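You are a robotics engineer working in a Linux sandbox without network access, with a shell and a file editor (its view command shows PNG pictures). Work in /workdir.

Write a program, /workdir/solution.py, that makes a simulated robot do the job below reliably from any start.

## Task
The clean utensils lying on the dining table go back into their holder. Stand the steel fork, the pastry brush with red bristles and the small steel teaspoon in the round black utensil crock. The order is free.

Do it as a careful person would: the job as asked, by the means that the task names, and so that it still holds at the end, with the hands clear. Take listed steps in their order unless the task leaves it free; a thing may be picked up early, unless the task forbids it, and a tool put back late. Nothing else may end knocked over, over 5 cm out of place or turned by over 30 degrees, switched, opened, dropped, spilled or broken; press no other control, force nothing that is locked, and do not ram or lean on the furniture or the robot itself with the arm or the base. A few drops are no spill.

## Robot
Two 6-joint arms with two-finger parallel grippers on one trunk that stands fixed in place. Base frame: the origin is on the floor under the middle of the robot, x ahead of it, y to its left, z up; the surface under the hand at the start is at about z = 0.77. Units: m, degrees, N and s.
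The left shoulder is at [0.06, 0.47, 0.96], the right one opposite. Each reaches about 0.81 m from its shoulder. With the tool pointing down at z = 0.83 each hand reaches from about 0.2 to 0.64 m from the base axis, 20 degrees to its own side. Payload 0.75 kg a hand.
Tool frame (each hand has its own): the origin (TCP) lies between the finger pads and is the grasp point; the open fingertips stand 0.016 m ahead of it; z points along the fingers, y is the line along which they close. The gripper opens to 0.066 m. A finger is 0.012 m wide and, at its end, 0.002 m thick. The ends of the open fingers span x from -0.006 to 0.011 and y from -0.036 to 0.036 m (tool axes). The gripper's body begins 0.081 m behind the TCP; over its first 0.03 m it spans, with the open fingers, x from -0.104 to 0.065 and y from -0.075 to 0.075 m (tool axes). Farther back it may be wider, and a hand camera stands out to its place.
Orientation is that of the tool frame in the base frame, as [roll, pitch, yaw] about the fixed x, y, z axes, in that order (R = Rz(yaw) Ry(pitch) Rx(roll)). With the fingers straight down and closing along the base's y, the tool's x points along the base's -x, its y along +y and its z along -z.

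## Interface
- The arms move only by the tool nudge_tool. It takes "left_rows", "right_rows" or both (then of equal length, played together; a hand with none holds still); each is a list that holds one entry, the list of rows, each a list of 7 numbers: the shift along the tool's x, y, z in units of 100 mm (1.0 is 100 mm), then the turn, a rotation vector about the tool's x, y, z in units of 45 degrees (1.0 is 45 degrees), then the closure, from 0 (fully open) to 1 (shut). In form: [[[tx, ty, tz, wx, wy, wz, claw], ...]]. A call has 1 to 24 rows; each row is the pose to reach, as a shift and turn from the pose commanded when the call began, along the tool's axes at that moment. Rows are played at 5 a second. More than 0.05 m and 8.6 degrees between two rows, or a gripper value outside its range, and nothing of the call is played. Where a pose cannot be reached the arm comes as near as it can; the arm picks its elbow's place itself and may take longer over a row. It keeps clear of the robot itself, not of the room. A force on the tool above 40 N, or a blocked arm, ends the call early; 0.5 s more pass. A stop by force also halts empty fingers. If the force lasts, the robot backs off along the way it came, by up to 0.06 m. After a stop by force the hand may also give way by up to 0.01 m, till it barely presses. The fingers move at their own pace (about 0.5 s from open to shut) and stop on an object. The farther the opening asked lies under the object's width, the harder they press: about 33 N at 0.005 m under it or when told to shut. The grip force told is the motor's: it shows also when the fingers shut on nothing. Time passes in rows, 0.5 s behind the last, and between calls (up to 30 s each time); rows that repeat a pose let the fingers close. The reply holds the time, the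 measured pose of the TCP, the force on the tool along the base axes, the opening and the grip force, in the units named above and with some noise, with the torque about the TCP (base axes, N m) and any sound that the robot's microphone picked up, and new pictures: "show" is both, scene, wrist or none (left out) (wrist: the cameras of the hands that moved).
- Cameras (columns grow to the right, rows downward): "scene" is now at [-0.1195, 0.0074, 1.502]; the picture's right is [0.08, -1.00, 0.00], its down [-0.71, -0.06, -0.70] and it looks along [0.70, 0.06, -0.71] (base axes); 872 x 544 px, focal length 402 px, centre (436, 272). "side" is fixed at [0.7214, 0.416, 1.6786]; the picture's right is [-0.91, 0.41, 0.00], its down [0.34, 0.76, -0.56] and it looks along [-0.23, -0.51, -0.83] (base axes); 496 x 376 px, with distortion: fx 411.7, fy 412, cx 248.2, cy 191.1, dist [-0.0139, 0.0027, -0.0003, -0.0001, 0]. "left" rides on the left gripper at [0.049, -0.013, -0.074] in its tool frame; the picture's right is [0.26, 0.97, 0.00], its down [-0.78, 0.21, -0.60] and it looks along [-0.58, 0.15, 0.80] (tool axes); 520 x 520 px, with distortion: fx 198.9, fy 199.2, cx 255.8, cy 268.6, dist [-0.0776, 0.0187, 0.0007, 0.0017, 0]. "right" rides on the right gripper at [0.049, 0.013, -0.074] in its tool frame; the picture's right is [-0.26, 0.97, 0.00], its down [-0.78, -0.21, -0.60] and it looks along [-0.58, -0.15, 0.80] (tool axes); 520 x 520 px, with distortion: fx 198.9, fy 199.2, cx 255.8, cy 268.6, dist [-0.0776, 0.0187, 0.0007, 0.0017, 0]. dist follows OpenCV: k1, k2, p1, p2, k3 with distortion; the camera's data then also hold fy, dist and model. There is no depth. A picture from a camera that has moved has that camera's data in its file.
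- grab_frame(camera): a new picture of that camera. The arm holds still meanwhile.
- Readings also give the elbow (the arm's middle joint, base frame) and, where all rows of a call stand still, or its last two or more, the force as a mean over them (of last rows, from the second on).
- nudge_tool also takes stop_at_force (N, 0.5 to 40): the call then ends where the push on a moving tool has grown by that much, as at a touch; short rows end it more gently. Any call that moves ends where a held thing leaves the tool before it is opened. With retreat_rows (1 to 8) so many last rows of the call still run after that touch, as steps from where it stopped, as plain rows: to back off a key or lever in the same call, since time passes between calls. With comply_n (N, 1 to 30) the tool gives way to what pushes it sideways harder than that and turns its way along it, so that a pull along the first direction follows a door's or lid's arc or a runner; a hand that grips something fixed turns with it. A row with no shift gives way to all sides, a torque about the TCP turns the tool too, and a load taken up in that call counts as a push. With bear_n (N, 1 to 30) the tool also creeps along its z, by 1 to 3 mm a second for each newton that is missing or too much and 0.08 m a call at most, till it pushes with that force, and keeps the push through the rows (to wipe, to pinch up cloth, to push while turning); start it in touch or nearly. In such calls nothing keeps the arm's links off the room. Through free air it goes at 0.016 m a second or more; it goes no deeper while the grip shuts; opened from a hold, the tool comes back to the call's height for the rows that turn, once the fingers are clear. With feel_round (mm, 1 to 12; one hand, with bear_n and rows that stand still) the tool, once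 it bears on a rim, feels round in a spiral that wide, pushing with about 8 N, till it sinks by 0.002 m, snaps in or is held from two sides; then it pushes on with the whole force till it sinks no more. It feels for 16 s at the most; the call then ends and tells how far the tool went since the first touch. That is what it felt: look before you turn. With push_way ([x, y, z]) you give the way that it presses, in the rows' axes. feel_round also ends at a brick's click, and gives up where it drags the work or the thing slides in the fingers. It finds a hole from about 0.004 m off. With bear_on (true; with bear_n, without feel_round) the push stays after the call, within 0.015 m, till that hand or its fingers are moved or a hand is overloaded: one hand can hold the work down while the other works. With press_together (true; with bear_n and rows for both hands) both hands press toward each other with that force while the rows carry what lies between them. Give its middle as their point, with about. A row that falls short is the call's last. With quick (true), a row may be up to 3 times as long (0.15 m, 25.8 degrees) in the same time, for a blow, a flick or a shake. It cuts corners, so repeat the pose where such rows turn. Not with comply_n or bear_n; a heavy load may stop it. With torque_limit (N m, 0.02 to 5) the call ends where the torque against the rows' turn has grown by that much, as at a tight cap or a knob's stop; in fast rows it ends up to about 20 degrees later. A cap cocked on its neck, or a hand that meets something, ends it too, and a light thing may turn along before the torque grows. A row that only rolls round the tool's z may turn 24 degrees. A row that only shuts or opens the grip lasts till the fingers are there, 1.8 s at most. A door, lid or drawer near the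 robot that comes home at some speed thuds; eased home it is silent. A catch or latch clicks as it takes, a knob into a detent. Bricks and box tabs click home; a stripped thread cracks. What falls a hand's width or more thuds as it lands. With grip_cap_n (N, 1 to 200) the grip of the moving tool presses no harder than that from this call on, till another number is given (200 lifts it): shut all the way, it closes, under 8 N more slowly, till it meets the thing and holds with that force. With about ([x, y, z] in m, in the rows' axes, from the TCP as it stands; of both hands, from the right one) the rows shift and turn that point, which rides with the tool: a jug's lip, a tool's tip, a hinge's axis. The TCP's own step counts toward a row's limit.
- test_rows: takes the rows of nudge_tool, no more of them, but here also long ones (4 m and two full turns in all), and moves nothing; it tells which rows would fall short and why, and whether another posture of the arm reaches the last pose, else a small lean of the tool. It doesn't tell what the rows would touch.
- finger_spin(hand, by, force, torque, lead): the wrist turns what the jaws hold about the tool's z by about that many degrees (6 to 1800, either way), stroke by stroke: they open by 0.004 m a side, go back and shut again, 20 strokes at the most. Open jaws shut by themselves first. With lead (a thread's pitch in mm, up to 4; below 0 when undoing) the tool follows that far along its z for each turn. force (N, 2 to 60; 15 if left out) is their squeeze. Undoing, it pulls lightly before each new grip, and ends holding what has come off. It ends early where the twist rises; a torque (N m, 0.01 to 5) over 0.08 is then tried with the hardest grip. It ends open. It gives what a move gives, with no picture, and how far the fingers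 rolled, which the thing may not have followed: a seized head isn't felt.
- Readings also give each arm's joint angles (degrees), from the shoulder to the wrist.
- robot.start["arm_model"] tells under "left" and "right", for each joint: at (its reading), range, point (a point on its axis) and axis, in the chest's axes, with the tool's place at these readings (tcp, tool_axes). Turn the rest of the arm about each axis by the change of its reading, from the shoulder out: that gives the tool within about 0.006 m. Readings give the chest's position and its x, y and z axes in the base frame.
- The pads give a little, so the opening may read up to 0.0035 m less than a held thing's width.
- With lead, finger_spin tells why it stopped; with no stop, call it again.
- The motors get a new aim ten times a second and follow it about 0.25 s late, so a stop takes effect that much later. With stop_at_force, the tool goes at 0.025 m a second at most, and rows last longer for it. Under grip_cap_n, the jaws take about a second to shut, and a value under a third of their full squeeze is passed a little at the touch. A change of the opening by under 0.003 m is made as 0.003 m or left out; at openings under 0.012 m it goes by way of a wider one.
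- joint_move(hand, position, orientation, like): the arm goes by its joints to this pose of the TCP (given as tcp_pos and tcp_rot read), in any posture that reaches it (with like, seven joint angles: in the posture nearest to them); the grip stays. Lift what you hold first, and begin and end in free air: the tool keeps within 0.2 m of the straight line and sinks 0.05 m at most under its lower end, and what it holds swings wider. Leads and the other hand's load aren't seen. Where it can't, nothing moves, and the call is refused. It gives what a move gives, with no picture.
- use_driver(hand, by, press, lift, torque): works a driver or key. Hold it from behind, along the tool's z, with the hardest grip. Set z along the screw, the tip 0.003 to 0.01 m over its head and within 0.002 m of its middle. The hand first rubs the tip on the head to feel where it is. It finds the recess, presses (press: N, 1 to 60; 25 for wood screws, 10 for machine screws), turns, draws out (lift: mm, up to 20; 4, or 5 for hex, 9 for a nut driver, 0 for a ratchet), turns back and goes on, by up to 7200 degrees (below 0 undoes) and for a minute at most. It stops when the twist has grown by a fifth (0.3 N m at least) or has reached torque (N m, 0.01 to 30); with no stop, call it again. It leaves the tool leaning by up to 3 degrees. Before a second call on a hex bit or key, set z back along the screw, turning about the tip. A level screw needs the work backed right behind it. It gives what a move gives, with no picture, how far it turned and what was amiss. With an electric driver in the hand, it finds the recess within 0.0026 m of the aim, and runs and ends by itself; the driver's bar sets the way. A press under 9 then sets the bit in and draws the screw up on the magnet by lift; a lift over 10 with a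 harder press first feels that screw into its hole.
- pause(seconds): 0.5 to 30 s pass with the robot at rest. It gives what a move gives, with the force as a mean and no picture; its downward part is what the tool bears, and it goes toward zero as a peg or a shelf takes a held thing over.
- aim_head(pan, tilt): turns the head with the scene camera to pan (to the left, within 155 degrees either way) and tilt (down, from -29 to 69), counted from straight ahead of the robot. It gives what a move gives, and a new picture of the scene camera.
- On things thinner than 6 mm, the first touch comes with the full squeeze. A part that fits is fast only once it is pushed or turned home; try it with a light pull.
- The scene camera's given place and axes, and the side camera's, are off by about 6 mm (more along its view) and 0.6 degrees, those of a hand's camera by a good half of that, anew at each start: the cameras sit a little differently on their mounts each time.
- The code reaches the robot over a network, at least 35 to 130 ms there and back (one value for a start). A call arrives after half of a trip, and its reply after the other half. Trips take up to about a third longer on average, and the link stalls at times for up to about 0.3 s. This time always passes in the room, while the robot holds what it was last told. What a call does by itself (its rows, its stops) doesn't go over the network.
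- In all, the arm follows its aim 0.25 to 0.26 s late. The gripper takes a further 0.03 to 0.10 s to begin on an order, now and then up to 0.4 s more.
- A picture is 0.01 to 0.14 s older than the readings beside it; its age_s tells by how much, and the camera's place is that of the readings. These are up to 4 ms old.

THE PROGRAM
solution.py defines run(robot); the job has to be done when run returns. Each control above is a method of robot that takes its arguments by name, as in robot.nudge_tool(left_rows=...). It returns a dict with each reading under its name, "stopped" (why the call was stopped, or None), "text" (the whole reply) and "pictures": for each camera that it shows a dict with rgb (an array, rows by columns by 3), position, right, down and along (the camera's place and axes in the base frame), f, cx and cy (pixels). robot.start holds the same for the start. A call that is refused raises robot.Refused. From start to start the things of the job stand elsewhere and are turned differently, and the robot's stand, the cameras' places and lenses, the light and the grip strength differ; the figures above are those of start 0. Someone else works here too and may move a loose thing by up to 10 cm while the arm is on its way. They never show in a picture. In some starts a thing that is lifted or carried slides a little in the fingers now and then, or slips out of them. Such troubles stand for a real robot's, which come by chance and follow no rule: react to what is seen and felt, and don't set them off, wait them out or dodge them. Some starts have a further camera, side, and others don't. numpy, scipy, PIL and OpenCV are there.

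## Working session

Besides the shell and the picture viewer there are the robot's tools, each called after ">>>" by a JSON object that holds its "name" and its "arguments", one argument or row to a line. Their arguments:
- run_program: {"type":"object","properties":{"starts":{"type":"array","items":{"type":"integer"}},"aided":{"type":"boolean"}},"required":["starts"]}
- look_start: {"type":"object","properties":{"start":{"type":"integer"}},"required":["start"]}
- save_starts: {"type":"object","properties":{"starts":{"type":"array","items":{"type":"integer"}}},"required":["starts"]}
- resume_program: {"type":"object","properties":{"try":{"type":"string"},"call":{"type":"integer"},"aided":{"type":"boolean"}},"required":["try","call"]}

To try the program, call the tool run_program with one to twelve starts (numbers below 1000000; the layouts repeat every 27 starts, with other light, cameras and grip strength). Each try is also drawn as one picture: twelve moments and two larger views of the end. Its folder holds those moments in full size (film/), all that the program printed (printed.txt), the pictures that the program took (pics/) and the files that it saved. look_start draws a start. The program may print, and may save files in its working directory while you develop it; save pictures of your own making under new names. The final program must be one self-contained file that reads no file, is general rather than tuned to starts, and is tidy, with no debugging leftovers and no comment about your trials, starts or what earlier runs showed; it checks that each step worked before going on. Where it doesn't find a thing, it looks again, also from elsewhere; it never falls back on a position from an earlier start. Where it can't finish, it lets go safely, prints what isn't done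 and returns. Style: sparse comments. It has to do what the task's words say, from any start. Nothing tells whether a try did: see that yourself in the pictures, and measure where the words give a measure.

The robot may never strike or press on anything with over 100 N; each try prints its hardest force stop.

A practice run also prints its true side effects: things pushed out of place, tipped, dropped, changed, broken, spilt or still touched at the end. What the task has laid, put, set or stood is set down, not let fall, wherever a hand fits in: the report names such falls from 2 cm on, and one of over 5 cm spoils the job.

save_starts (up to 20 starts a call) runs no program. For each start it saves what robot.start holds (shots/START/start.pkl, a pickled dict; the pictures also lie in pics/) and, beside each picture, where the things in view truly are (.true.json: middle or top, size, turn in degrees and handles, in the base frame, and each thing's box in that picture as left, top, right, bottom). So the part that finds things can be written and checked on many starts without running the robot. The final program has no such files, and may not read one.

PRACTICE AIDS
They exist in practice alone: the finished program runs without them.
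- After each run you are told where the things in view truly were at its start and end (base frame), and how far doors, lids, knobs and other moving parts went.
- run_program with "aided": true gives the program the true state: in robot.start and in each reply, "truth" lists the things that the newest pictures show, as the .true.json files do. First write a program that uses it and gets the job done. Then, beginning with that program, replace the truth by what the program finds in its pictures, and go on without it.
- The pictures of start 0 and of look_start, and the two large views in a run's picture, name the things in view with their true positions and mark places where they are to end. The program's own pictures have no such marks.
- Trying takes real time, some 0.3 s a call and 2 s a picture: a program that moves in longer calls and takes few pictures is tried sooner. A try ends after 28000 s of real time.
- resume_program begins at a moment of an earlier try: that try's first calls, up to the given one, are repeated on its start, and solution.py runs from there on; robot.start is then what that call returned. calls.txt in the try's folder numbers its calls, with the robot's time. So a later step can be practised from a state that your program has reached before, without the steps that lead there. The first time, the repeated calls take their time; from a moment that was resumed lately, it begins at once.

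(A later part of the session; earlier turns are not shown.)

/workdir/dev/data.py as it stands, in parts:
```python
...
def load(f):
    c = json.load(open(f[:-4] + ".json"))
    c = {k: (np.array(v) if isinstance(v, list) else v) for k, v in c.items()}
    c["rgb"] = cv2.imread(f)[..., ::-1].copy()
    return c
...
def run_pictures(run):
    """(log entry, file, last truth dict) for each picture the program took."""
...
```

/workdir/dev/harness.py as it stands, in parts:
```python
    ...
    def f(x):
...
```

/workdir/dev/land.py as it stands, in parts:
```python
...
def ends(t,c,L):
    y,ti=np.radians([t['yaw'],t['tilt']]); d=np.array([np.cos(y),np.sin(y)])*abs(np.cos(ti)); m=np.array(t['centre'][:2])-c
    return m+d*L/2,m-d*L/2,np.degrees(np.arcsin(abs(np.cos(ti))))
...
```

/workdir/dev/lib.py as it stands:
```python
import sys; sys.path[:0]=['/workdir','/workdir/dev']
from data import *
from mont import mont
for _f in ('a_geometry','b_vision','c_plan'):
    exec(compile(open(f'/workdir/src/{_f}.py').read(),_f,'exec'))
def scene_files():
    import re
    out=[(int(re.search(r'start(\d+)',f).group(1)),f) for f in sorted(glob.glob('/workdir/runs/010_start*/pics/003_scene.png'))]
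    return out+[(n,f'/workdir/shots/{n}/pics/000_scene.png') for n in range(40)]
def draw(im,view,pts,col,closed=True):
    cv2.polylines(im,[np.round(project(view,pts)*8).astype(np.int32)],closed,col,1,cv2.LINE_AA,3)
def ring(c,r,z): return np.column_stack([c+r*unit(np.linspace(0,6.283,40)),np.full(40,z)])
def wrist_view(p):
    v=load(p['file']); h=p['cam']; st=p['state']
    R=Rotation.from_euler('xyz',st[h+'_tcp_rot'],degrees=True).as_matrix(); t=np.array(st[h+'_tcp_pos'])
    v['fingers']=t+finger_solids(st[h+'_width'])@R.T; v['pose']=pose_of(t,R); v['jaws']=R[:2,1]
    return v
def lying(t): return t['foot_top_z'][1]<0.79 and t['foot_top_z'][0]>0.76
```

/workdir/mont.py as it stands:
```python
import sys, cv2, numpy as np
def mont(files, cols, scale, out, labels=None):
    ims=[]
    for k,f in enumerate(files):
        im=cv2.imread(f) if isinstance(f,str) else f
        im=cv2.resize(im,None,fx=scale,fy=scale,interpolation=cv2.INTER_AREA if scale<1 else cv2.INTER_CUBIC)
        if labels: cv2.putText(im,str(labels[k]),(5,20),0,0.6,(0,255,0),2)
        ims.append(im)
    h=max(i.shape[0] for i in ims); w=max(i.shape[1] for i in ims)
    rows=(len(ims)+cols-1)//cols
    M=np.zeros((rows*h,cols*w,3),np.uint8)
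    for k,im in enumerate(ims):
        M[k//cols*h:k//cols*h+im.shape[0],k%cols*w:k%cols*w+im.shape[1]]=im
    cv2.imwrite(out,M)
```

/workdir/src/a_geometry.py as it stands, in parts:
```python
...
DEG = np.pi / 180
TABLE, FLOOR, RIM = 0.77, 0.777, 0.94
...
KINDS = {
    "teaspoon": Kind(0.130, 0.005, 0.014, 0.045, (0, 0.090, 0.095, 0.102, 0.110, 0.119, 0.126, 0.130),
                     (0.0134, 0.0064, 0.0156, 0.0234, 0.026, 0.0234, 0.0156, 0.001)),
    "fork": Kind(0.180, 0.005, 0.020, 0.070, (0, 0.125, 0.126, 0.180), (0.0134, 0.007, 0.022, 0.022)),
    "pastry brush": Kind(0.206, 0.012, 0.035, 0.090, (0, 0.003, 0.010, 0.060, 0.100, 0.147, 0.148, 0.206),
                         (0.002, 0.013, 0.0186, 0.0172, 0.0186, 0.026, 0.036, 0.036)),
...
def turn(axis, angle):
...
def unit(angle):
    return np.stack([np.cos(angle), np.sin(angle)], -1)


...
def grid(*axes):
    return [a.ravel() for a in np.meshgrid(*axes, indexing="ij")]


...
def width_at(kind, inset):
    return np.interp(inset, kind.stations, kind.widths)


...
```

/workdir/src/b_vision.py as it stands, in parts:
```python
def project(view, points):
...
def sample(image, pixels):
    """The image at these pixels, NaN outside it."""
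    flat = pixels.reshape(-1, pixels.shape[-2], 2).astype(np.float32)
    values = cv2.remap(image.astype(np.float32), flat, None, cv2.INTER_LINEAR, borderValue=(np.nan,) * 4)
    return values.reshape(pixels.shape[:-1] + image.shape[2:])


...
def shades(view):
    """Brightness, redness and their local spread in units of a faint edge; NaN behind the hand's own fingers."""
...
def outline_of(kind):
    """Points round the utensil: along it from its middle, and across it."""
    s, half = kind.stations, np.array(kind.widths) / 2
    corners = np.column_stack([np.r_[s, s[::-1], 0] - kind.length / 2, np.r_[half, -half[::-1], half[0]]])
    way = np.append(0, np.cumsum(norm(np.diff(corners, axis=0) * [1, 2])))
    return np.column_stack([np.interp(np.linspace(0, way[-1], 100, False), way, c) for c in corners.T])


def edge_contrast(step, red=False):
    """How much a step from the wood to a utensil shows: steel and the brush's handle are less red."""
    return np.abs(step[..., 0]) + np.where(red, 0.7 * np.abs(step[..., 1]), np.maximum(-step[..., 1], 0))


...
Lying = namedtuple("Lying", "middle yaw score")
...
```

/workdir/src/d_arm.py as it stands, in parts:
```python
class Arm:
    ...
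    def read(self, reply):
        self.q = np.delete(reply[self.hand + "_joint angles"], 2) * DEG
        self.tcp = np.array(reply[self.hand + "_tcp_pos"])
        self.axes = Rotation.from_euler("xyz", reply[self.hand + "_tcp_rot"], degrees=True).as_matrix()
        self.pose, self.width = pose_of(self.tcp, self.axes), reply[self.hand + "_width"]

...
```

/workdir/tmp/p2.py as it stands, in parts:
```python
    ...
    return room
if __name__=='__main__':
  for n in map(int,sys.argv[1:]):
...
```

>>> {"name": "run_program", "arguments": {
  "starts": [243,245,251,259,267,261,249,266,252,264,255,260],
  "aided": true
}}

```text
start 243: the program ran to its end; ended at 212 s after 100 calls; force stops 0; side effects: none; picture: runs/029_start243/film.png
truly, at the start (base frame, m): teaspoon middle [0.548, 0.199, 0.772], turned 177.0 degrees; utensil crock middle [0.749, -0.179, 0.855], turned 138.0 degrees; pastry brush middle [0.493, 0.031, 0.776], turned 8.0 degrees; fork middle [0.585, -0.17, 0.772], turned -93.0 degrees
truly, at the end (base frame, m): teaspoon middle [0.714, -0.203, 0.836], turned 67.0 degrees; utensil crock middle [0.749, -0.179, 0.855], turned 138.0 degrees; pastry brush middle [0.493, 0.031, 0.776], turned 8.0 degrees; fork middle [0.585, -0.17, 0.772], turned -93.0 degrees
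it is no longer there
stopped in row 1 (left hand): the held thing left the tool
the fingers missed it

start 245: the program ran to its end; ended at 126 s after 63 calls; force stops 0; side effects: none; picture: runs/029_start245/film.png
truly, at the start (base frame, m): teaspoon middle [0.43, 0.147, 0.772], turned 123.0 degrees; utensil crock middle [0.772, -0.229, 0.855], turned 94.0 degrees; pastry brush middle [0.622, 0.093, 0.776], turned 38.0 degrees; fork middle [0.503, -0.083, 0.772], turned 159.0 degrees
truly, at the end (base frame, m): teaspoon middle [0.775, -0.229, 0.801], turned -128.0 degrees; utensil crock middle [0.772, -0.229, 0.855], turned 94.0 degrees; pastry brush middle [0.622, 0.093, 0.776], turned 38.0 degrees; fork middle [0.503, -0.083, 0.772], turned 159.0 degrees

start 251: the program ran to its end; ended at 254 s after 125 calls; force stops 0; side effects: none; picture: runs/029_start251/film.png
truly, at the start (base frame, m): teaspoon middle [0.579, 0.228, 0.772], turned -16.0 degrees; utensil crock middle [0.69, -0.077, 0.855], turned -67.0 degrees; pastry brush middle [0.551, 0.075, 0.776], turned -96.0 degrees; fork middle [0.457, -0.088, 0.772], turned 97.0 degrees
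truly, at the end (base frame, m): teaspoon middle [0.656, -0.062, 0.833], turned -17.0 degrees; utensil crock middle [0.69, -0.077, 0.855], turned -67.0 degrees; pastry brush middle [0.551, 0.075, 0.776], turned -96.0 degrees; fork middle [0.457, -0.088, 0.772], turned 97.0 degrees
stopped in row 8 (left hand): the held thing left the tool
it is no longer there
stopped in row 8 (left hand): the held thing left the tool
stopped in row 9 (left hand): the held thing left the tool

start 259: the program ran to its end; ended at 337 s after 167 calls; force stops 0; side effects: none; picture: runs/029_start259/film.png
truly, at the start (base frame, m): teaspoon middle [0.486, 0.235, 0.772], turned 1.0 degrees; utensil crock middle [0.741, -0.221, 0.855], turned 22.0 degrees; pastry brush middle [0.678, 0.135, 0.776], turned 156.0 degrees; fork middle [0.453, 0.068, 0.772], turned 69.0 degrees
truly, at the end (base frame, m): teaspoon middle [0.773, -0.198, 0.836], turned -143.0 degrees; utensil crock middle [0.741, -0.221, 0.855], turned 22.0 degrees; pastry brush middle [0.678, 0.135, 0.776], turned 156.0 degrees; fork middle [0.461, 0.06, 0.772], turned 65.0 degrees
it is no longer there
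stopped in row 7 (left hand): the held thing left the tool
stopped in row 15 (right hand): the held thing left the tool
stopped in row 8 (right hand): the held thing left the tool
stopped in row 7 (right hand): the held thing left the tool
stopped in row 9 (right hand): the held thing left the tool

start 267: the program ran to its end; ended at 125 s after 58 calls; force stops 0; side effects: none; picture: runs/029_start267/film.png
truly, at the start (base frame, m): teaspoon middle [0.533, 0.252, 0.772], turned -152.0 degrees; utensil crock middle [0.712, -0.169, 0.855], turned -20.0 degrees; pastry brush middle [0.488, 0.123, 0.776], turned -4.0 degrees; fork middle [0.649, 0.084, 0.772], turned 73.0 degrees
truly, at the end (base frame, m): teaspoon middle [0.736, -0.139, 0.836], turned -131.0 degrees; utensil crock middle [0.712, -0.169, 0.855], turned -20.0 degrees; pastry brush middle [0.488, 0.123, 0.776], turned -4.0 degrees; fork middle [0.649, 0.084, 0.772], turned 73.0 degrees

start 261: the program ran to its end; ended at 169 s after 84 calls; force stops 1, the hardest at 40 N; side effects: none; picture: runs/029_start261/film.png
truly, at the start (base frame, m): teaspoon middle [0.637, 0.18, 0.772], turned -58.0 degrees; utensil crock middle [0.572, -0.061, 0.855], turned -23.0 degrees; pastry brush middle [0.46, 0.149, 0.776], turned 16.0 degrees; fork middle [0.53, 0.076, 0.772], turned 180.0 degrees
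truly, at the end (base frame, m): teaspoon middle [0.59, -0.019, 0.837], turned -81.0 degrees; utensil crock middle [0.572, -0.061, 0.855], turned -23.0 degrees; pastry brush middle [0.46, 0.149, 0.776], turned 16.0 degrees; fork middle [0.53, 0.076, 0.772], turned 180.0 degrees
it is no longer there
it is no longer there

start 249: the program ran to its end; ended at 153 s after 73 calls; force stops 0; side effects: none; picture: runs/029_start249/film.png
truly, at the start (base frame, m): teaspoon middle [0.658, 0.212, 0.772], turned -67.0 degrees; utensil crock middle [0.723, -0.258, 0.855], turned -31.0 degrees; pastry brush middle [0.621, 0.066, 0.776], turned 160.0 degrees; fork middle [0.415, -0.026, 0.772], turned 86.0 degrees
truly, at the end (base frame, m): teaspoon middle [0.769, -0.246, 0.839], turned 150.0 degrees; utensil crock middle [0.723, -0.258, 0.855], turned -31.0 degrees; pastry brush middle [0.621, 0.066, 0.776], turned 160.0 degrees; fork middle [0.415, -0.026, 0.772], turned 86.0 degrees
it is no longer there

start 266: the program ran to its end; ended at 116 s after 53 calls; force stops 0; side effects: none; picture: runs/029_start266/film.png
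truly, at the start (base frame, m): teaspoon middle [0.579, 0.138, 0.772], turned 150.0 degrees; utensil crock middle [0.744, -0.285, 0.855], turned -43.0 degrees; pastry brush middle [0.491, -0.037, 0.776], turned 177.0 degrees; fork middle [0.546, -0.197, 0.772], turned 99.0 degrees
truly, at the end (base frame, m): teaspoon middle [0.778, -0.299, 0.835], turned 161.0 degrees; utensil crock middle [0.744, -0.285, 0.855], turned -43.0 degrees; pastry brush middle [0.491, -0.037, 0.776], turned 177.0 degrees; fork middle [0.546, -0.197, 0.772], turned 99.0 degrees

start 252: the program ran to its end; ended at 142 s after 62 calls; force stops 2, the hardest at 40 N; side effects: none; picture: runs/029_start252/film.png
truly, at the start (base frame, m): teaspoon middle [0.617, 0.299, 0.772], turned -56.0 degrees; utensil crock middle [0.696, -0.192, 0.855], turned -139.0 degrees; pastry brush middle [0.505, 0.102, 0.776], turned 8.0 degrees; fork middle [0.43, -0.036, 0.772], turned 16.0 degrees
truly, at the end (base frame, m): teaspoon middle [0.738, -0.182, 0.837], turned -169.0 degrees; utensil crock middle [0.696, -0.192, 0.855], turned -139.0 degrees; pastry brush middle [0.505, 0.102, 0.776], turned 8.0 degrees; fork middle [0.43, -0.036, 0.772], turned 16.0 degrees

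start 264: the program ran to its end; ended at 141 s after 63 calls; force stops 0; side effects: none; picture: runs/029_start264/film.png
truly, at the start (base frame, m): teaspoon middle [0.624, 0.259, 0.772], turned -73.0 degrees; utensil crock middle [0.719, -0.249, 0.855], turned -88.0 degrees; pastry brush middle [0.466, 0.04, 0.776], turned 16.0 degrees; fork middle [0.549, -0.08, 0.772], turned 180.0 degrees
truly, at the end (base frame, m): teaspoon middle [0.758, -0.209, 0.839], turned -94.0 degrees; utensil crock middle [0.719, -0.249, 0.855], turned -88.0 degrees; pastry brush middle [0.466, 0.04, 0.776], turned 16.0 degrees; fork middle [0.549, -0.08, 0.772], turned 180.0 degrees

start 255: the program ran to its end; ended at 194 s after 97 calls; force stops 6, the hardest at 40 N; side effects: none; picture: runs/029_start255/film.png
truly, at the start (base frame, m): teaspoon middle [0.686, 0.251, 0.772], turned 55.0 degrees; utensil crock middle [0.613, -0.056, 0.855], turned 168.0 degrees; pastry brush middle [0.49, 0.214, 0.776], turned -27.0 degrees; fork middle [0.41, 0.118, 0.772], turned -176.0 degrees
truly, at the end (base frame, m): teaspoon middle [0.647, -0.04, 0.835], turned -140.0 degrees; utensil crock middle [0.613, -0.056, 0.855], turned 168.0 degrees; pastry brush middle [0.49, 0.214, 0.776], turned -27.0 degrees; fork middle [0.41, 0.118, 0.772], turned -176.0 degrees
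stopped in row 7 (right hand): the held thing left the tool
stopped in row 10 (right hand): the held thing left the tool

start 260: the program ran to its end; ended at 186 s after 80 calls; force stops 0; side effects: none; picture: runs/029_start260/film.png
truly, at the start (base frame, m): teaspoon middle [0.708, 0.308, 0.772], turned 71.0 degrees; utensil crock middle [0.657, -0.135, 0.855], turned 13.0 degrees; pastry brush middle [0.476, 0.15, 0.776], turned 172.0 degrees; fork middle [0.473, 0.013, 0.772], turned 67.0 degrees
truly, at the end (base frame, m): teaspoon middle [0.705, -0.127, 0.838], turned -151.0 degrees; utensil crock middle [0.657, -0.135, 0.855], turned 13.0 degrees; pastry brush middle [0.476, 0.15, 0.776], turned 172.0 degrees; fork middle [0.473, 0.013, 0.772], turned 67.0 degrees
the fingers missed it
```

```bash
cd /workdir && python3 dev/land.py te 'runs/029*'; grep -h "# release" runs/029_start245/trace.txt; tail -22 runs/029_start245/trace.txt | cut -c1-200
```

```text
029_start243 b  55 fall 64 lean 18 foot [ 2 -6] upper r42 -> lean 21 dfoot [ 15 -13] upper [63 -9] end 21 ance>stand>let_go>grip
029_start245 b  55 fall 92 lean 17 foot [12 -2] upper r50 -> lean 68 dfoot [17 53] upper [-35 -51] end 68 ance>stand>let_go>grip
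029_start249 b  70 fall 44 lean 14 foot [25 14] upper r58 -> lean  5 dfoot [14  5] upper [50 14] end  5 ance>stand>let_go>grip
029_start251 b  55 fall 61 lean 14 foot [-3 -1] upper r28 -> lean 27 dfoot [ 6 -7] upper [ 50 -44] end 27 ance>stand>let_go>grip
029_start252 b  75 fall 40 lean 12 foot [15  4] upper r43 -> lean 16 dfoot [7 8] upper [55 27] end 16 ance>stand>let_go>grip
029_start255 b  70 fall 50 lean 22 foot [-1  5] upper r48 -> lean 24 dfoot [ 13 -11] upper [63 10] end 24 ance>stand>let_go>grip
029_start259 b  75 fall 46 lean 10 foot [10  2] upper r33 -> lean 20 dfoot [ 6 -7] upper [ 60 -15] end 20 ance>stand>let_go>grip
029_start260 b  70 fall 49 lean 12 foot [19 -1] upper r46 -> lean 14 dfoot [15 -5] upper [64  4] end 14 ance>stand>let_go>grip
029_start261 b -60 fall 39 lean 14 foot [25  4] upper r56 -> lean 16 dfoot [6 4] upper [47 40] end 16 ance>stand>let_go>grip
029_start264 b  65 fall 39 lean  3 foot [32 16] upper r42 -> lean  8 dfoot [ 7 13] upper [42 47] end  8 ance>stand>let_go>grip
029_start266 b  70 fall 40 lean 14 foot [ 2 -3] upper r34 -> lean 22 dfoot [ 8 -5] upper [ 53 -31] end 22 ance>stand>let_go>grip
029_start267 b  75 fall 44 lean 11 foot [10  2] upper r35 -> lean 21 dfoot [ 5 -1] upper [62 -3] end 21 ance>stand>let_go>grip
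# release c7.1 [0.7477 -0.2229 0.9526 h174 t-71] foot[-8.  1.] head[-65.   7.] te in17.4 b55
# release c7.3 [0.7355 -0.2358 0.9526 h174 t-71] foot[-8.  1.] head[-65.   7.] te in17.4 b55
# release c7.1 [0.7328 -0.2360 0.9526 h174 t-71] foot[-8.  1.] head[-65.   7.] te in17.4 b55
52 _exp>advance>stand>look grab_frame {'camera': 'right'} te [0.757, -0.215, 0.979] y-7 z[0.916, 1.042] 2.3s
# rim [ 0.7705 -0.2395  0.937 ]
# release c7.3 [0.7355 -0.2358 0.9526 h174 t-71] foot[-8.  1.] head[-65.   7.] te in17.4 b55
53 _exp>advance>stand>move r t104 rows 11 [0.7356 -0.2357 0.9671] h174 t-70.6 l-0.0 F5 w0.0106 g30   8.1s
      miss mm [0.2 0.1 0.6] deg [ 0.2 -0.  -0. ]
54 _exp>advance>stand>look grab_frame {'camera': 'right'} te [0.745, -0.225, 0.941] y-6 z[0.878, 1.004] 2.5s
# rim [ 0.7653 -0.2394  0.944 ]
# release c7.1 [0.7328 -0.2360 0.9526 h174 t-71] foot[-8.  1.] head[-65.   7.] te in17.4 b55
55 _exp>advance>stand>settle>move r t106 rows 6 [0.7332 -0.2375 0.9689] h174 t-70.0 l0.4 F22 w0.0106 g30   5.8s
      miss mm [ 0.3 -1.5 -4.7] deg [-0.2  0.6  0.4]
56 _exp>advance>stand>move r t110 rows 13 [0.7316 -0.2355 0.9554] h174 t-70.5 l-0.0 F6 w0.0106 g30   9.6s
      miss mm [-1.2  0.5 -1.2] deg [0.3 0.1 0. ]
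57 _exp>advance>stand>debug_look>look grab_frame {'camera': 'right'} te [0.741, -0.224, 0.929] y-6 z[0.866, 0.992] 1.6s
58 _exp>advance>stand>let_go>grip r t111 rows 3 [0.7315 -0.2353 0.9536] h174 t-70.2 l-0.2 F10 w0.0217 g0   3.3s
59 _exp>advance>stand>move r t114 rows 13 [0.7315 -0.2356 1.0562] h174 t-70.5 l-0.2 F8 w0.0217 g0   8.2s
      miss mm [ 0.  -0.3  2.7] deg [ 0.1 -0.3  0. ]
60 _exp>clear_hands>travel r t119 rows 21 [0.5067 -0.3420 1.0935] h89 t-36.1 l-1.4 F31 w0.0217 g0   10.3s
61 _exp>clear_hands>travel r t124 rows 21 [0.2687 -0.4530 1.1197] h-0 t0.3 l-0.7 F12 w0.0217 g0   10.9s
      miss mm [-1.3 -3.  -0.3] deg [-0.4  0.3 -0.7]
62 _exp>clear_hands>rest_at>hop r t125 rows 0 [0.2692 -0.4508 1.1183] h-0 t-0.2 l-0.4 F5 w0.0217 g0   1.6s
63 _exp>survey aim_head {'pan': 0, 'tilt': 47} te [0.775, -0.229, 0.801] y-128 z[0.774, 0.827]; fo [0.503, -0.083, 0.772] y159 z[0.77, 0.775] 4.3s
# survey [ 0.7855 -0.2265] {fo(0.511 -0.082 y159 s0.57) pa(0.624 0.093 y39 s0.57)} 0.6638
```

```bash
cd /workdir && sed -n '/^3[0-9] /,/^52 /p' runs/029_start245/trace.txt | grep -v "miss mm" | cut -c1-190; cat dev/held.py
```

```text
30 _exp>advance>stand>pick>move r t67 rows 10 [0.4195 0.0984 0.8043] h60 t34.9 l0.0 F6 w0.0350 g0   8.0s
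31 _exp>advance>stand>pick>look_closely>look grab_frame {'camera': 'right'} te [0.448, 0.145, 0.772] y62 z[0.77, 0.775] 2.8s
# closely (0.450 0.138 y59 s0.43)
# refit r c7.6 [0.4254 0.0970 0.7751 h59 t35] te in14.0 b55 op35 sl12
32 _exp>advance>stand>pick>settle>move r t68 rows 3 [0.4253 0.0974 0.7943] h60 t35.2 l-0.0 F21 w0.0350 g0   2.5s
33 _exp>advance>stand>pick>touch_down>move r t70 rows 4 [0.4264 0.0983 0.7819] h59 t35.5 l0.2 F9 w0.0350 g0   3.0s
34 _exp>advance>stand>pick>touch_down r t71 rows 3 [0.4263 0.0979 0.7775] h59 t35.5 l0.2 F11 w0.0350 g0   2.2s
35 _exp>advance>stand>pick>touch_down r t72 rows 3 [0.4266 0.0984 0.7765] h59 t35.6 l0.2 F23 w0.0350 g0   2.5s
36 _exp>advance>stand>pick>touch_down r t73 rows 2 [0.4266 0.0984 0.7765] h59 t35.6 l0.2 F6 w0.0350 g0   3.6s
37 _exp>advance>stand>pick>look_closely>look grab_frame {'camera': 'right'} te [0.448, 0.145, 0.772] y62 z[0.77, 0.775] 2.0s
# closely (0.460 0.153 y59 s0.36)
# touch -0.0158 0.0011 0.0014
38 _exp>advance>stand>pick>move r t75 rows 8 [0.4261 0.0967 0.7902] h59 t35.4 l0.1 F20 w0.0350 g0   5.2s
39 _exp>advance>stand>pick>settle>move r t77 rows 7 [0.4366 0.1102 0.7934] h60 t35.1 l-0.1 F26 w0.0350 g0   4.5s
40 _exp>advance>stand>pick>touch_down>move r t78 rows 4 [0.4380 0.1125 0.7807] h60 t35.4 l-0.1 F14 w0.0350 g0   4.3s
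41 _exp>advance>stand>pick>touch_down r t80 rows 3 [0.4378 0.1126 0.7773] h60 t35.5 l-0.1 F13 w0.0350 g0   2.1s
42 _exp>advance>stand>pick>touch_down r t81 rows 3 [0.4382 0.1133 0.7768] h60 t35.6 l-0.1 F26 w0.0350 g0   2.4s
43 _exp>advance>stand>pick>touch_down r t82 rows 2 [0.4382 0.1133 0.7768] h60 t35.6 l-0.1 F21 w0.0350 g0   2.2s
44 _exp>advance>stand>pick>look_closely>look grab_frame {'camera': 'right'} te [0.448, 0.145, 0.772] y62 z[0.77, 0.775] 1.6s
# closely (0.459 0.153 y59 s0.34)
# touch 0.0034 -0.0024 0.0017
45 _exp>advance>stand>pick>grip r t83 rows 3 [0.4324 0.1165 0.7761] h60 t35.4 l0.2 F20 w0.0110 g30   4.1s
46 _exp>advance>stand>pick>move r t86 rows 9 [0.4324 0.1171 0.8141] h60 t35.3 l0.2 F13 w0.0106 g30   9.7s
# release c7.1 [0.7477 -0.2229 0.9526 h174 t-71] foot[-8.  1.] head[-65.   7.] te in17.4 b55
47 _exp>advance>stand>travel r t90 rows 18 [0.5657 -0.0011 0.9226] h100 t12.0 l-42.2 F28 w0.0106 g29   11.8s
48 _exp>advance>stand>travel r t94 rows 18 [0.6525 -0.1528 1.0527] h164 t-53.6 l-30.3 F23 w0.0106 g30   12.0s
49 _exp>advance>stand>travel r t98 rows 18 [0.7476 -0.2225 1.0822] h174 t-70.4 l-0.1 F29 w0.0106 g30   11.3s
50 _exp>advance>stand>crock_moved grab_frame {'camera': 'scene'} te [0.757, -0.215, 1.058] y-7 z[0.996, 1.121] 2.4s
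# crock [ 0.7855 -0.227 ] 0.4970
51 _exp>advance>stand>move r t101 rows 12 [0.7474 -0.2246 1.0038] h174 t-70.4 l-0.0 F6 w0.0106 g30   8.0s
52 _exp>advance>stand>look grab_frame {'camera': 'right'} te [0.757, -0.215, 0.979] y-7 z[0.916, 1.042] 2.3s
"""planned vs true slant / foot at release"""
import sys,pickle
exec(open('/workdir/dev/lib.py').read())
for r in sys.argv[1:]:
    L=pickle.load(open(r+'/log.pkl','rb')); rel=None; crock=None; st=None; est=None; sc=None
    for e in L:
        T=e['reply'].get('truth') or []; T=T['things'] if isinstance(T,dict) else T; T={t['name']:t for t in T}
        if 'utensil crock' in T: crock=np.array(T['utensil crock']['centre'][:2])
        d=e.get('data',{})
        if 'survey' in d: sc=d['survey'][0]
        if 'plan' in d or 'survey' in d: est=(np.array([*sc,RIM]),0)
        if 'rim' in d and d['rim'][0] is not None: est=(d['rim'][0],est[1]+1)
        if 'release' in d: rel,hold=d['release']
        if 'right_tcp_pos' in e['reply']: st=e['reply']
        if e['where'].endswith('debug_look>look') and rel is not None and e['name']=='grab_frame':
            h=e['kw']['camera']; n=hold['name']
            if n not in T: print(r[-8:],n,'not in truth'); rel=None; continue
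            t=T[n]; p=pose_of(np.array(st[h+'_tcp_pos']),Rotation.from_euler('xyz',st[h+'_tcp_rot'],degrees=True).as_matrix())
            K=KINDS[n]; a_=hold['angle']; D=tool_axes(p)@[-np.sin(a_),0,np.cos(a_)]; s=p[4]+a_
            mid=p[:2]+D[:2]*(K.length/2-hold['inset'])
            u=rel['head']-rel['foot']; u/=norm(u); v=np.array([-u[1],u[0]])
            c=est[0][:2] if est[1]>0.3 else sc
            a=mid-c; b=np.array(t['centre'][:2])-crock
            print(r[-8:],n[:2],'b%4.0f slant %4.0f true(sign by b) %4.0f'%(hold['angle']/DEG,s/DEG,np.sign(hold['angle'])*(90-t['tilt'])),'mid plan %.3f true %.3f lat err %.3f'%(a@u,b@u,(b-a)@v),'foot z plan %.3f true %.3f'%(p[2]+D[2]*(K.length-hold['inset']),t['foot_top_z'][0]),'rims %d z%.3f'%(est[1],est[0][2]),'wrist-true',np.round((est[0][:2]-crock)*1000),'scene-true',np.round((sc-crock)*1000))
            rel=None
```

```bash
cd /workdir && ls runs/029_start245/pics | tr '\n' ' '; cat dev/data.py | head -60; cat tmp/o1.py
```

```text
000_left.json 000_left.png 000_right.json 000_right.png 000_scene.json 000_scene.png 000_side.json 000_side.png 003_scene.json 003_scene.png 006_left.json 006_left.png 008_left.json 008_left.png 015_left.json 015_left.png 032_scene.json 032_scene.png 036_right.json 036_right.png 039_right.json 039_right.png 046_right.json 046_right.png 054_right.json 054_right.png 063_scene.json 063_scene.png 065_right.json 065_right.png 068_right.json 068_right.png 071_right.json 071_right.png 079_scene.json 079_scene.png import json, glob, pickle, cv2, numpy as np
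def load(f):
    c = json.load(open(f[:-4] + ".json"))
    c = {k: (np.array(v) if isinstance(v, list) else v) for k, v in c.items()}
    c["rgb"] = cv2.imread(f)[..., ::-1].copy()
    return c
def layout(n):
    T = {}
    for f in glob.glob(f'/workdir/shots/{n % 27}/pics/*.true.json'):
        for t in json.load(open(f))['things']: T[t['name']] = t
    return T
def run_pictures(run):
    """(log entry, file, last truth dict) for each picture the program took."""
    import os
    L = pickle.load(open(run + '/log.pkl', 'rb'))
    files = sorted(f for f in glob.glob(run + '/pics/*.png') if not os.path.basename(f).startswith('000'))
    shots = [e for e in L if e['name'] in ('grab_frame', 'aim_head')]
    out = []
    if len(files) > len(shots): files = files[-len(shots):]
    for e, f in zip(shots, files):
        cam = e['kw'].get('camera', 'scene')
        assert f.endswith(cam + '.png'), (f, cam)
        T = e['reply'].get('truth') or []
        T = T['things'] if isinstance(T, dict) else T
        prev = [x for x in L[:e['n']] if 'left_tcp_pos' in x['reply']]
        out.append(dict(e, file=f, cam=cam, truth={t['name']: t for t in T}, state=prev[-1]['reply'] if prev else None))
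    return out
exec(open('/workdir/dev/lib.py').read())
run=sys.argv[1]; name=sys.argv[2]; dz=float(sys.argv[3])
ims=[]
for p in run_pictures('runs/'+run):
    if str(p['n']) not in sys.argv[4:]: continue
    v=wrist_view(p); im=cv2.imread(p['file']); t=p['truth'][name]
    o=outline_of(KINDS[name])
    def lay(m,yaw,z): return np.insert(m+o@turn(2,-yaw)[:2,:2],2,z,-1)
    draw(im,v,lay(np.array(t['centre'][:2]),t['yaw']*DEG,TABLE+dz+0.003),(0,255,0))
    maps=shades(v)
    fits=[fit_utensil(v,maps,name,[*(np.array(t['centre'][:2])+[a,b]),t['yaw']*DEG],TABLE+dz) for a in np.arange(-.02,.021,.005) for b in (-.01,0,.01)]
    f=max(fits,key=lambda f:f.score); print(p['n'],np.round(v['pose'][:3],4),t['centre'],np.round(f.middle,4),'%.0f %.2f'%(f.yaw/DEG,f.score), np.round(v['position'],3))
    draw(im,v,lay(f.middle,f.yaw,TABLE+dz+0.003),(255,0,0))
    ims.append(cv2.resize(im[60:420,80:440],None,fx=1.5,fy=1.5,interpolation=cv2.INTER_CUBIC))
cv2.imwrite('tmp/m.png',np.hstack(ims))
```

```bash
cd /workdir && python3 tmp/o1.py 029_start245 teaspoon 0.0014 31 37 44
```

```text
31 [0.4195 0.0984 0.8043] [0.448, 0.145, 0.772] [0.4491 0.1371] 59 0.44 [0.363 0.027 0.85 ]
37 [0.4266 0.0984 0.7765] [0.448, 0.145, 0.772] [0.4602 0.1534] 59 0.36 [0.369 0.027 0.821]
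44 [0.4382 0.1133 0.7768] [0.448, 0.145, 0.772] [0.4594 0.1536] 59 0.35 [0.38  0.042 0.821]
```

View /workdir/tmp/m.png

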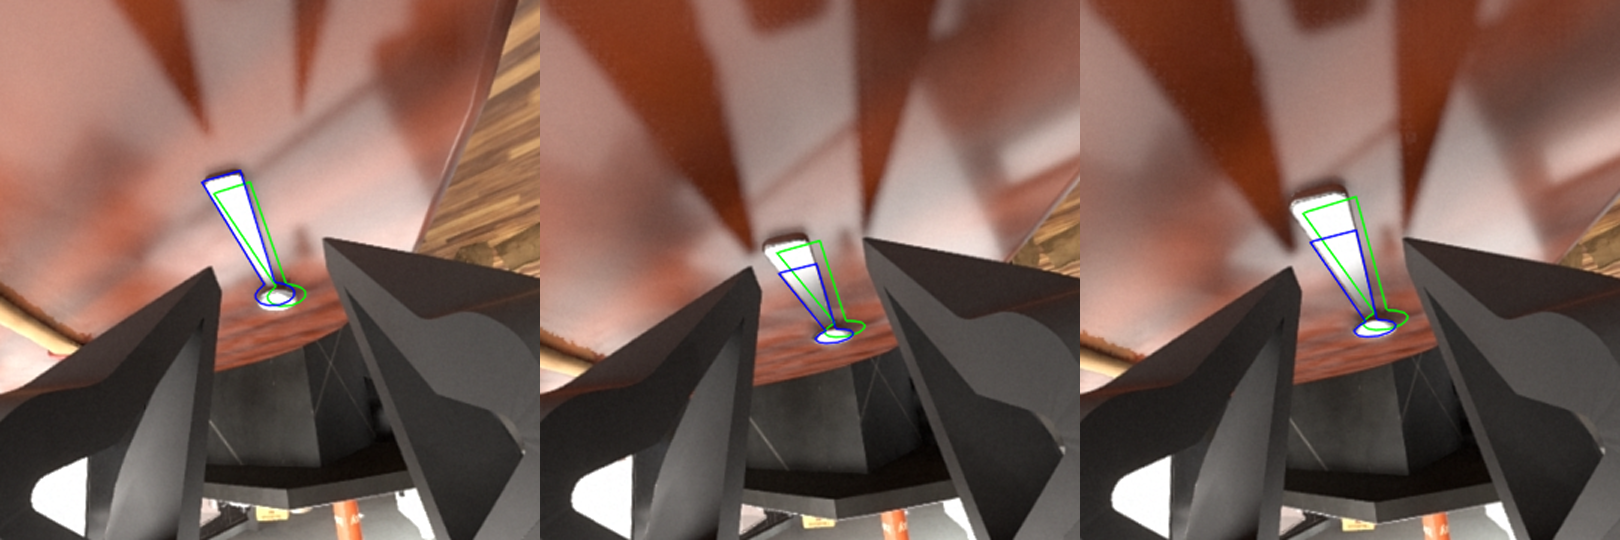

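```bash
cd /workdir && cat > tmp/end1.py <<'F'
exec(open('/workdir/dev/lib.py').read())
import os
cases=[]
for r in sorted(glob.glob('runs/01[56]_*')+glob.glob('runs/024_*')+glob.glob('runs/029_*')+glob.glob('runs/03*')):
    if not os.path.exists(r+'/log.pkl'): continue
    try: P=run_pictures(r)
    except Exception as e: print(r,e); continue
    last=None; prev=None
    for p in P:
        d=p.get('data',{})
        if 'refit' in d: g=d['refit'][0]
        if 'closely' in d and 'touch' not in d: prev=p
        if 'touch' in d and 'stand' in p['where']:
            last=dict(p=p,g=g,prev=prev,true=None,run=r); cases.append(last)
        if 'debug_look' in p['where'] and last is not None:
            n=last['g']['hold']['name']
            if n in p['truth']:
                t=p['truth'][n]; v=wrist_view(p)
                last['true']=KINDS[n].length/2-(v['pose'][2]-t['centre'][2])/abs(np.sin(t['tilt']*DEG))
            last=None
pickle.dump(cases,open('tmp/ends.pkl','wb')); print(len(cases))
F
python3 tmp/end1.py; cat > tmp/end2.py <<'F'
exec(open('/workdir/dev/lib.py').read())
cases=pickle.load(open('tmp/ends.pkl','rb'))
def handle_end(view, maps, name, thing, table):
    kind, s = KINDS[name], np.arange(-0.04, 0.04, 0.001)
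    half = width_at(kind, 0.01) / 2 + 0.004
    local = np.column_stack(grid(s - kind.length / 2, (-half, 0, half)))
    points = np.insert(thing.middle + local @ turn(2, -thing.yaw)[:2, :2], 2, table + kind.height / 2, -1)
    row = sample(maps, project(view, points)).reshape(-1, 3, 3)
    shows = np.fmin(*[edge_contrast(row[:, 1] - row[:, k]) for k in (0, 2)])
    shows = shows ** 2 / (1 + shows ** 2)
    step = np.convolve(np.nan_to_num(shows - np.nanmax(shows) / 2), np.repeat([1, -1], 12), "valid") / 12
    return s[step.argmax() + 12] - 0.0005, step.max(), shows
if __name__=='__main__':
  rows=[]
  for i,c in enumerate(cases):
    p,g=c['p'],c['g']; n=g['hold']['name']; v=wrist_view(p); f=p['data']['closely'][0]; f=Lying(np.array(f['middle']),f['yaw'],f['score'])
    dz=min(p['data']['touch'][2],0.005)
    e,q,sh=handle_end(v,shades(v),n,f,TABLE+dz)
    def ins(f): return (v['pose'][:2]-f.middle)@unit(f.yaw)+KINDS[n].length/2
    f0=c['prev']['data']['closely'][0]; f0=Lying(np.array(f0['middle']),f0['yaw'],0)
    rows.append((n[:2],g['hold']['angle']/DEG,ins(f0)*1e3,ins(f)*1e3,(ins(f)-e)*1e3,q,c['true']*1e3 if c['true'] else np.nan,i))
  for r in sorted(rows,key=lambda r:(r[0],r[1]>0,r[6]!=r[6])): 
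    if r[6]==r[6] or abs(r[3]-r[4])>7: print('%s b%4.0f  above %4.0f fit %4.0f new %4.0f q%.2f true %4.0f  #%d'%r)
F
python3 tmp/end2.py
```

```text
Traceback (most recent call last):
  File "/workdir/tmp/end1.py", line 16, in <module>
    n=last['g']['hold']['name']
      ~~~~~~~~~^^^^^^^^
KeyError: 'hold'
Traceback (most recent call last):
  File "/workdir/tmp/end2.py", line 2, in <module>
    cases=pickle.load(open('tmp/ends.pkl','rb'))
                      ~~~~^^^^^^^^^^^^^^^^^^^^^
FileNotFoundError: [Errno 2] No such file or directory: 'tmp/ends.pkl'
```

```bash
cd /workdir && sed -i "s#glob.glob('runs/01\[56\]_\*')#glob.glob('runs/016_*')#" tmp/end1.py && python3 tmp/end1.py; python3 tmp/end2.py
```

```text
82
fo b -60  above   24 fit   21 new   22 q0.89 true   92  #1
fo b -75  above   23 fit   24 new   24 q0.80 true   18  #6
fo b -75  above   24 fit   29 new   30 q0.35 true   28  #10
fo b -70  above   22 fit   22 new   24 q0.92 true   29  #12
fo b -70  above   24 fit   27 new   33 q0.86 true   28  #16
fo b -65  above   24 fit   24 new   24 q0.89 true   14  #25
fo b -65  above   23 fit   20 new   21 q0.87 true   30  #39
fo b -65  above   32 fit   25 new   32 q0.80 true   24  #43
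fo b -65  above   24 fit   23 new   24 q0.85 true   25  #47
fo b -85  above   21 fit   22 new   22 q0.79 true   25  #50
fo b -65  above   24 fit   16 new   24 q0.87 true  nan  #42
fo b  70  above   23 fit   22 new   47 q0.74 true   26  #19
fo b  80  above   24 fit   27 new   27 q0.84 true   28  #30
fo b  70  above   30 fit   17 new   46 q0.43 true   29  #36
fo b  75  above   20 fit   22 new   42 q0.50 true   13  #53
fo b  65  above   24 fit   24 new   26 q0.87 true   17  #57
fo b  70  above   22 fit   14 new   22 q0.55 true  nan  #35
pa b -60  above   39 fit   40 new   51 q0.68 true   43  #8
pa b -70  above   38 fit   39 new   47 q0.79 true   40  #11
pa b -65  above   37 fit   30 new   38 q0.73 true   32  #17
pa b -65  above   39 fit   39 new   52 q0.67 true   45  #20
pa b -60  above   43 fit   41 new   52 q0.76 true   45  #23
pa b -65  above   38 fit   35 new   41 q0.44 true   33  #26
pa b -75  above   36 fit   29 new   36 q0.87 true   25  #33
pa b  75  above   36 fit   39 new   50 q0.86 true   48  #2
pa b  65  above   22 fit   41 new   62 q0.78 true   34  #14
pa b  70  above   37 fit   40 new   57 q0.80 true   51  #37
pa b  70  above   38 fit   41 new   56 q0.63 true   54  #40
pa b  65  above   38 fit   37 new   61 q0.61 true   40  #45
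pa b  60  above   39 fit   41 new   62 q0.58 true   35  #48
pa b  75  above   36 fit   35 new   47 q0.79 true   38  #51
pa b  65  above   37 fit   35 new   53 q0.76 true   47  #54
pa b  60  above   38 fit   37 new   53 q0.62 true   37  #58
pa b  75  above   38 fit   35 new   47 q0.72 true  nan  #7
pa b  60  above   39 fit   40 new   55 q0.63 true  nan  #22
pa b  55  above   39 fit   39 new   54 q0.41 true  nan  #44
te b -60  above   20 fit   19 new   23 q0.79 true    8  #15
te b -55  above   16 fit   15 new   16 q0.80 true   13  #18
te b -60  above   17 fit   15 new   15 q0.78 true    3  #78
te b  60  above   20 fit   18 new   21 q0.26 true    9  #0
te b  65  above   16 fit   18 new   18 q0.82 true   18  #5
te b  55  above   20 fit   19 new   31 q0.60 true   26  #9
te b  65  above   17 fit   20 new   20 q0.58 true   14  #21
te b  55  above   20 fit   16 new   18 q0.24 true   19  #24
te b  60  above   18 fit   18 new   18 q0.80 true   11  #29
te b  55  above   20 fit   23 new   20 q0.56 true   18  #34
te b  70  above   16 fit   18 new   47 q0.73 true   19  #38
te b  55  above   18 fit   18 new   20 q0.63 true   14  #41
te b  55  above   19 fit   19 new   22 q0.47 true    6  #46
te b  60  above   19 fit   21 new   19 q0.76 true   16  #49
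te b  60  above   19 fit   22 new   41 q0.42 true   45  #52
te b  55  above   18 fit   15 new   30 q0.80 true   23  #55
te b  55  above   17 fit   15 new   17 q0.61 true    8  #60
te b  55  above   38 fit   20 new   41 q0.45 true   37  #62
te b  70  above   27 fit   19 new   37 q0.43 true   19  #64
te b  55  above   19 fit   17 new   16 q0.70 true    4  #65
te b  75  above   13 fit   15 new   14 q0.72 true    6  #66
te b  70  above   16 fit   18 new   20 q0.59 true   17  #69
te b  75  above   13 fit   15 new   14 q0.72 true   12  #76
te b  70  above   18 fit   17 new   19 q0.64 true   21  #77
te b  65  above   18 fit   15 new   25 q0.39 true   18  #79
te b  70  above   17 fit   21 new   48 q0.66 true   15  #80
te b  75  above   15 fit   16 new   14 q0.73 true   17  #81
te b  60  above   18 fit   21 new   10 q0.56 true  nan  #28
te b  55  above   19 fit    1 new   24 q0.36 true  nan  #61
te b  70  above   18 fit    7 new   21 q0.53 true  nan  #63
te b  75  above   16 fit   10 new   18 q0.53 true  nan  #70
te b  75  above   23 fit   17 new   32 q0.39 true  nan  #74
```

```bash
cd /workdir && cat > tmp/end3.py <<'F'
exec(open('/workdir/tmp/end2.py').read().split("if __name__")[0])
ims=[]
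for i in map(int,sys.argv[1:]):
    c=cases[i]; p,g=c['p'],c['g']; n=g['hold']['name']; v=wrist_view(p); f=p['data']['closely'][0]; f=Lying(np.array(f['middle']),f['yaw'],f['score'])
    dz=min(p['data']['touch'][2],0.005); e,q,sh=handle_end(v,shades(v),n,f,TABLE+dz)
    im=cv2.imread(p['file']); o=outline_of(KINDS[n])
    def lay(m,yaw,z): return np.insert(m+o@turn(2,-yaw)[:2,:2],2,z,-1)
    c0=project(v,lay(f.middle,f.yaw,TABLE+dz+0.003)[:1])[0].astype(int)
    for m,col in ((f.middle,(255,0,0)),(f.middle+e*unit(f.yaw),(0,255,0))):
        P=lay(m,f.yaw,TABLE+dz+0.003); draw(im,v,P[[0,-8]],col,False)
    x0,y0=np.clip(c0-[90,90],0,340)
    t=cv2.resize(im[y0:y0+180,x0:x0+180],None,fx=1.7,fy=1.7,interpolation=cv2.INTER_CUBIC); cv2.putText(t,'#%d'%i,(5,20),0,0.6,(0,255,255),2); ims.append(t)
while len(ims)%5: ims.append(ims[0]*0)
cv2.imwrite('tmp/m.png',np.vstack([np.hstack(ims[i:i+5]) for i in range(0,len(ims),5)]))
F
python3 tmp/end3.py 52 62 38 64 80 9 55 79 74 28 19 36 53 14 48
```

```text
(no output)
```

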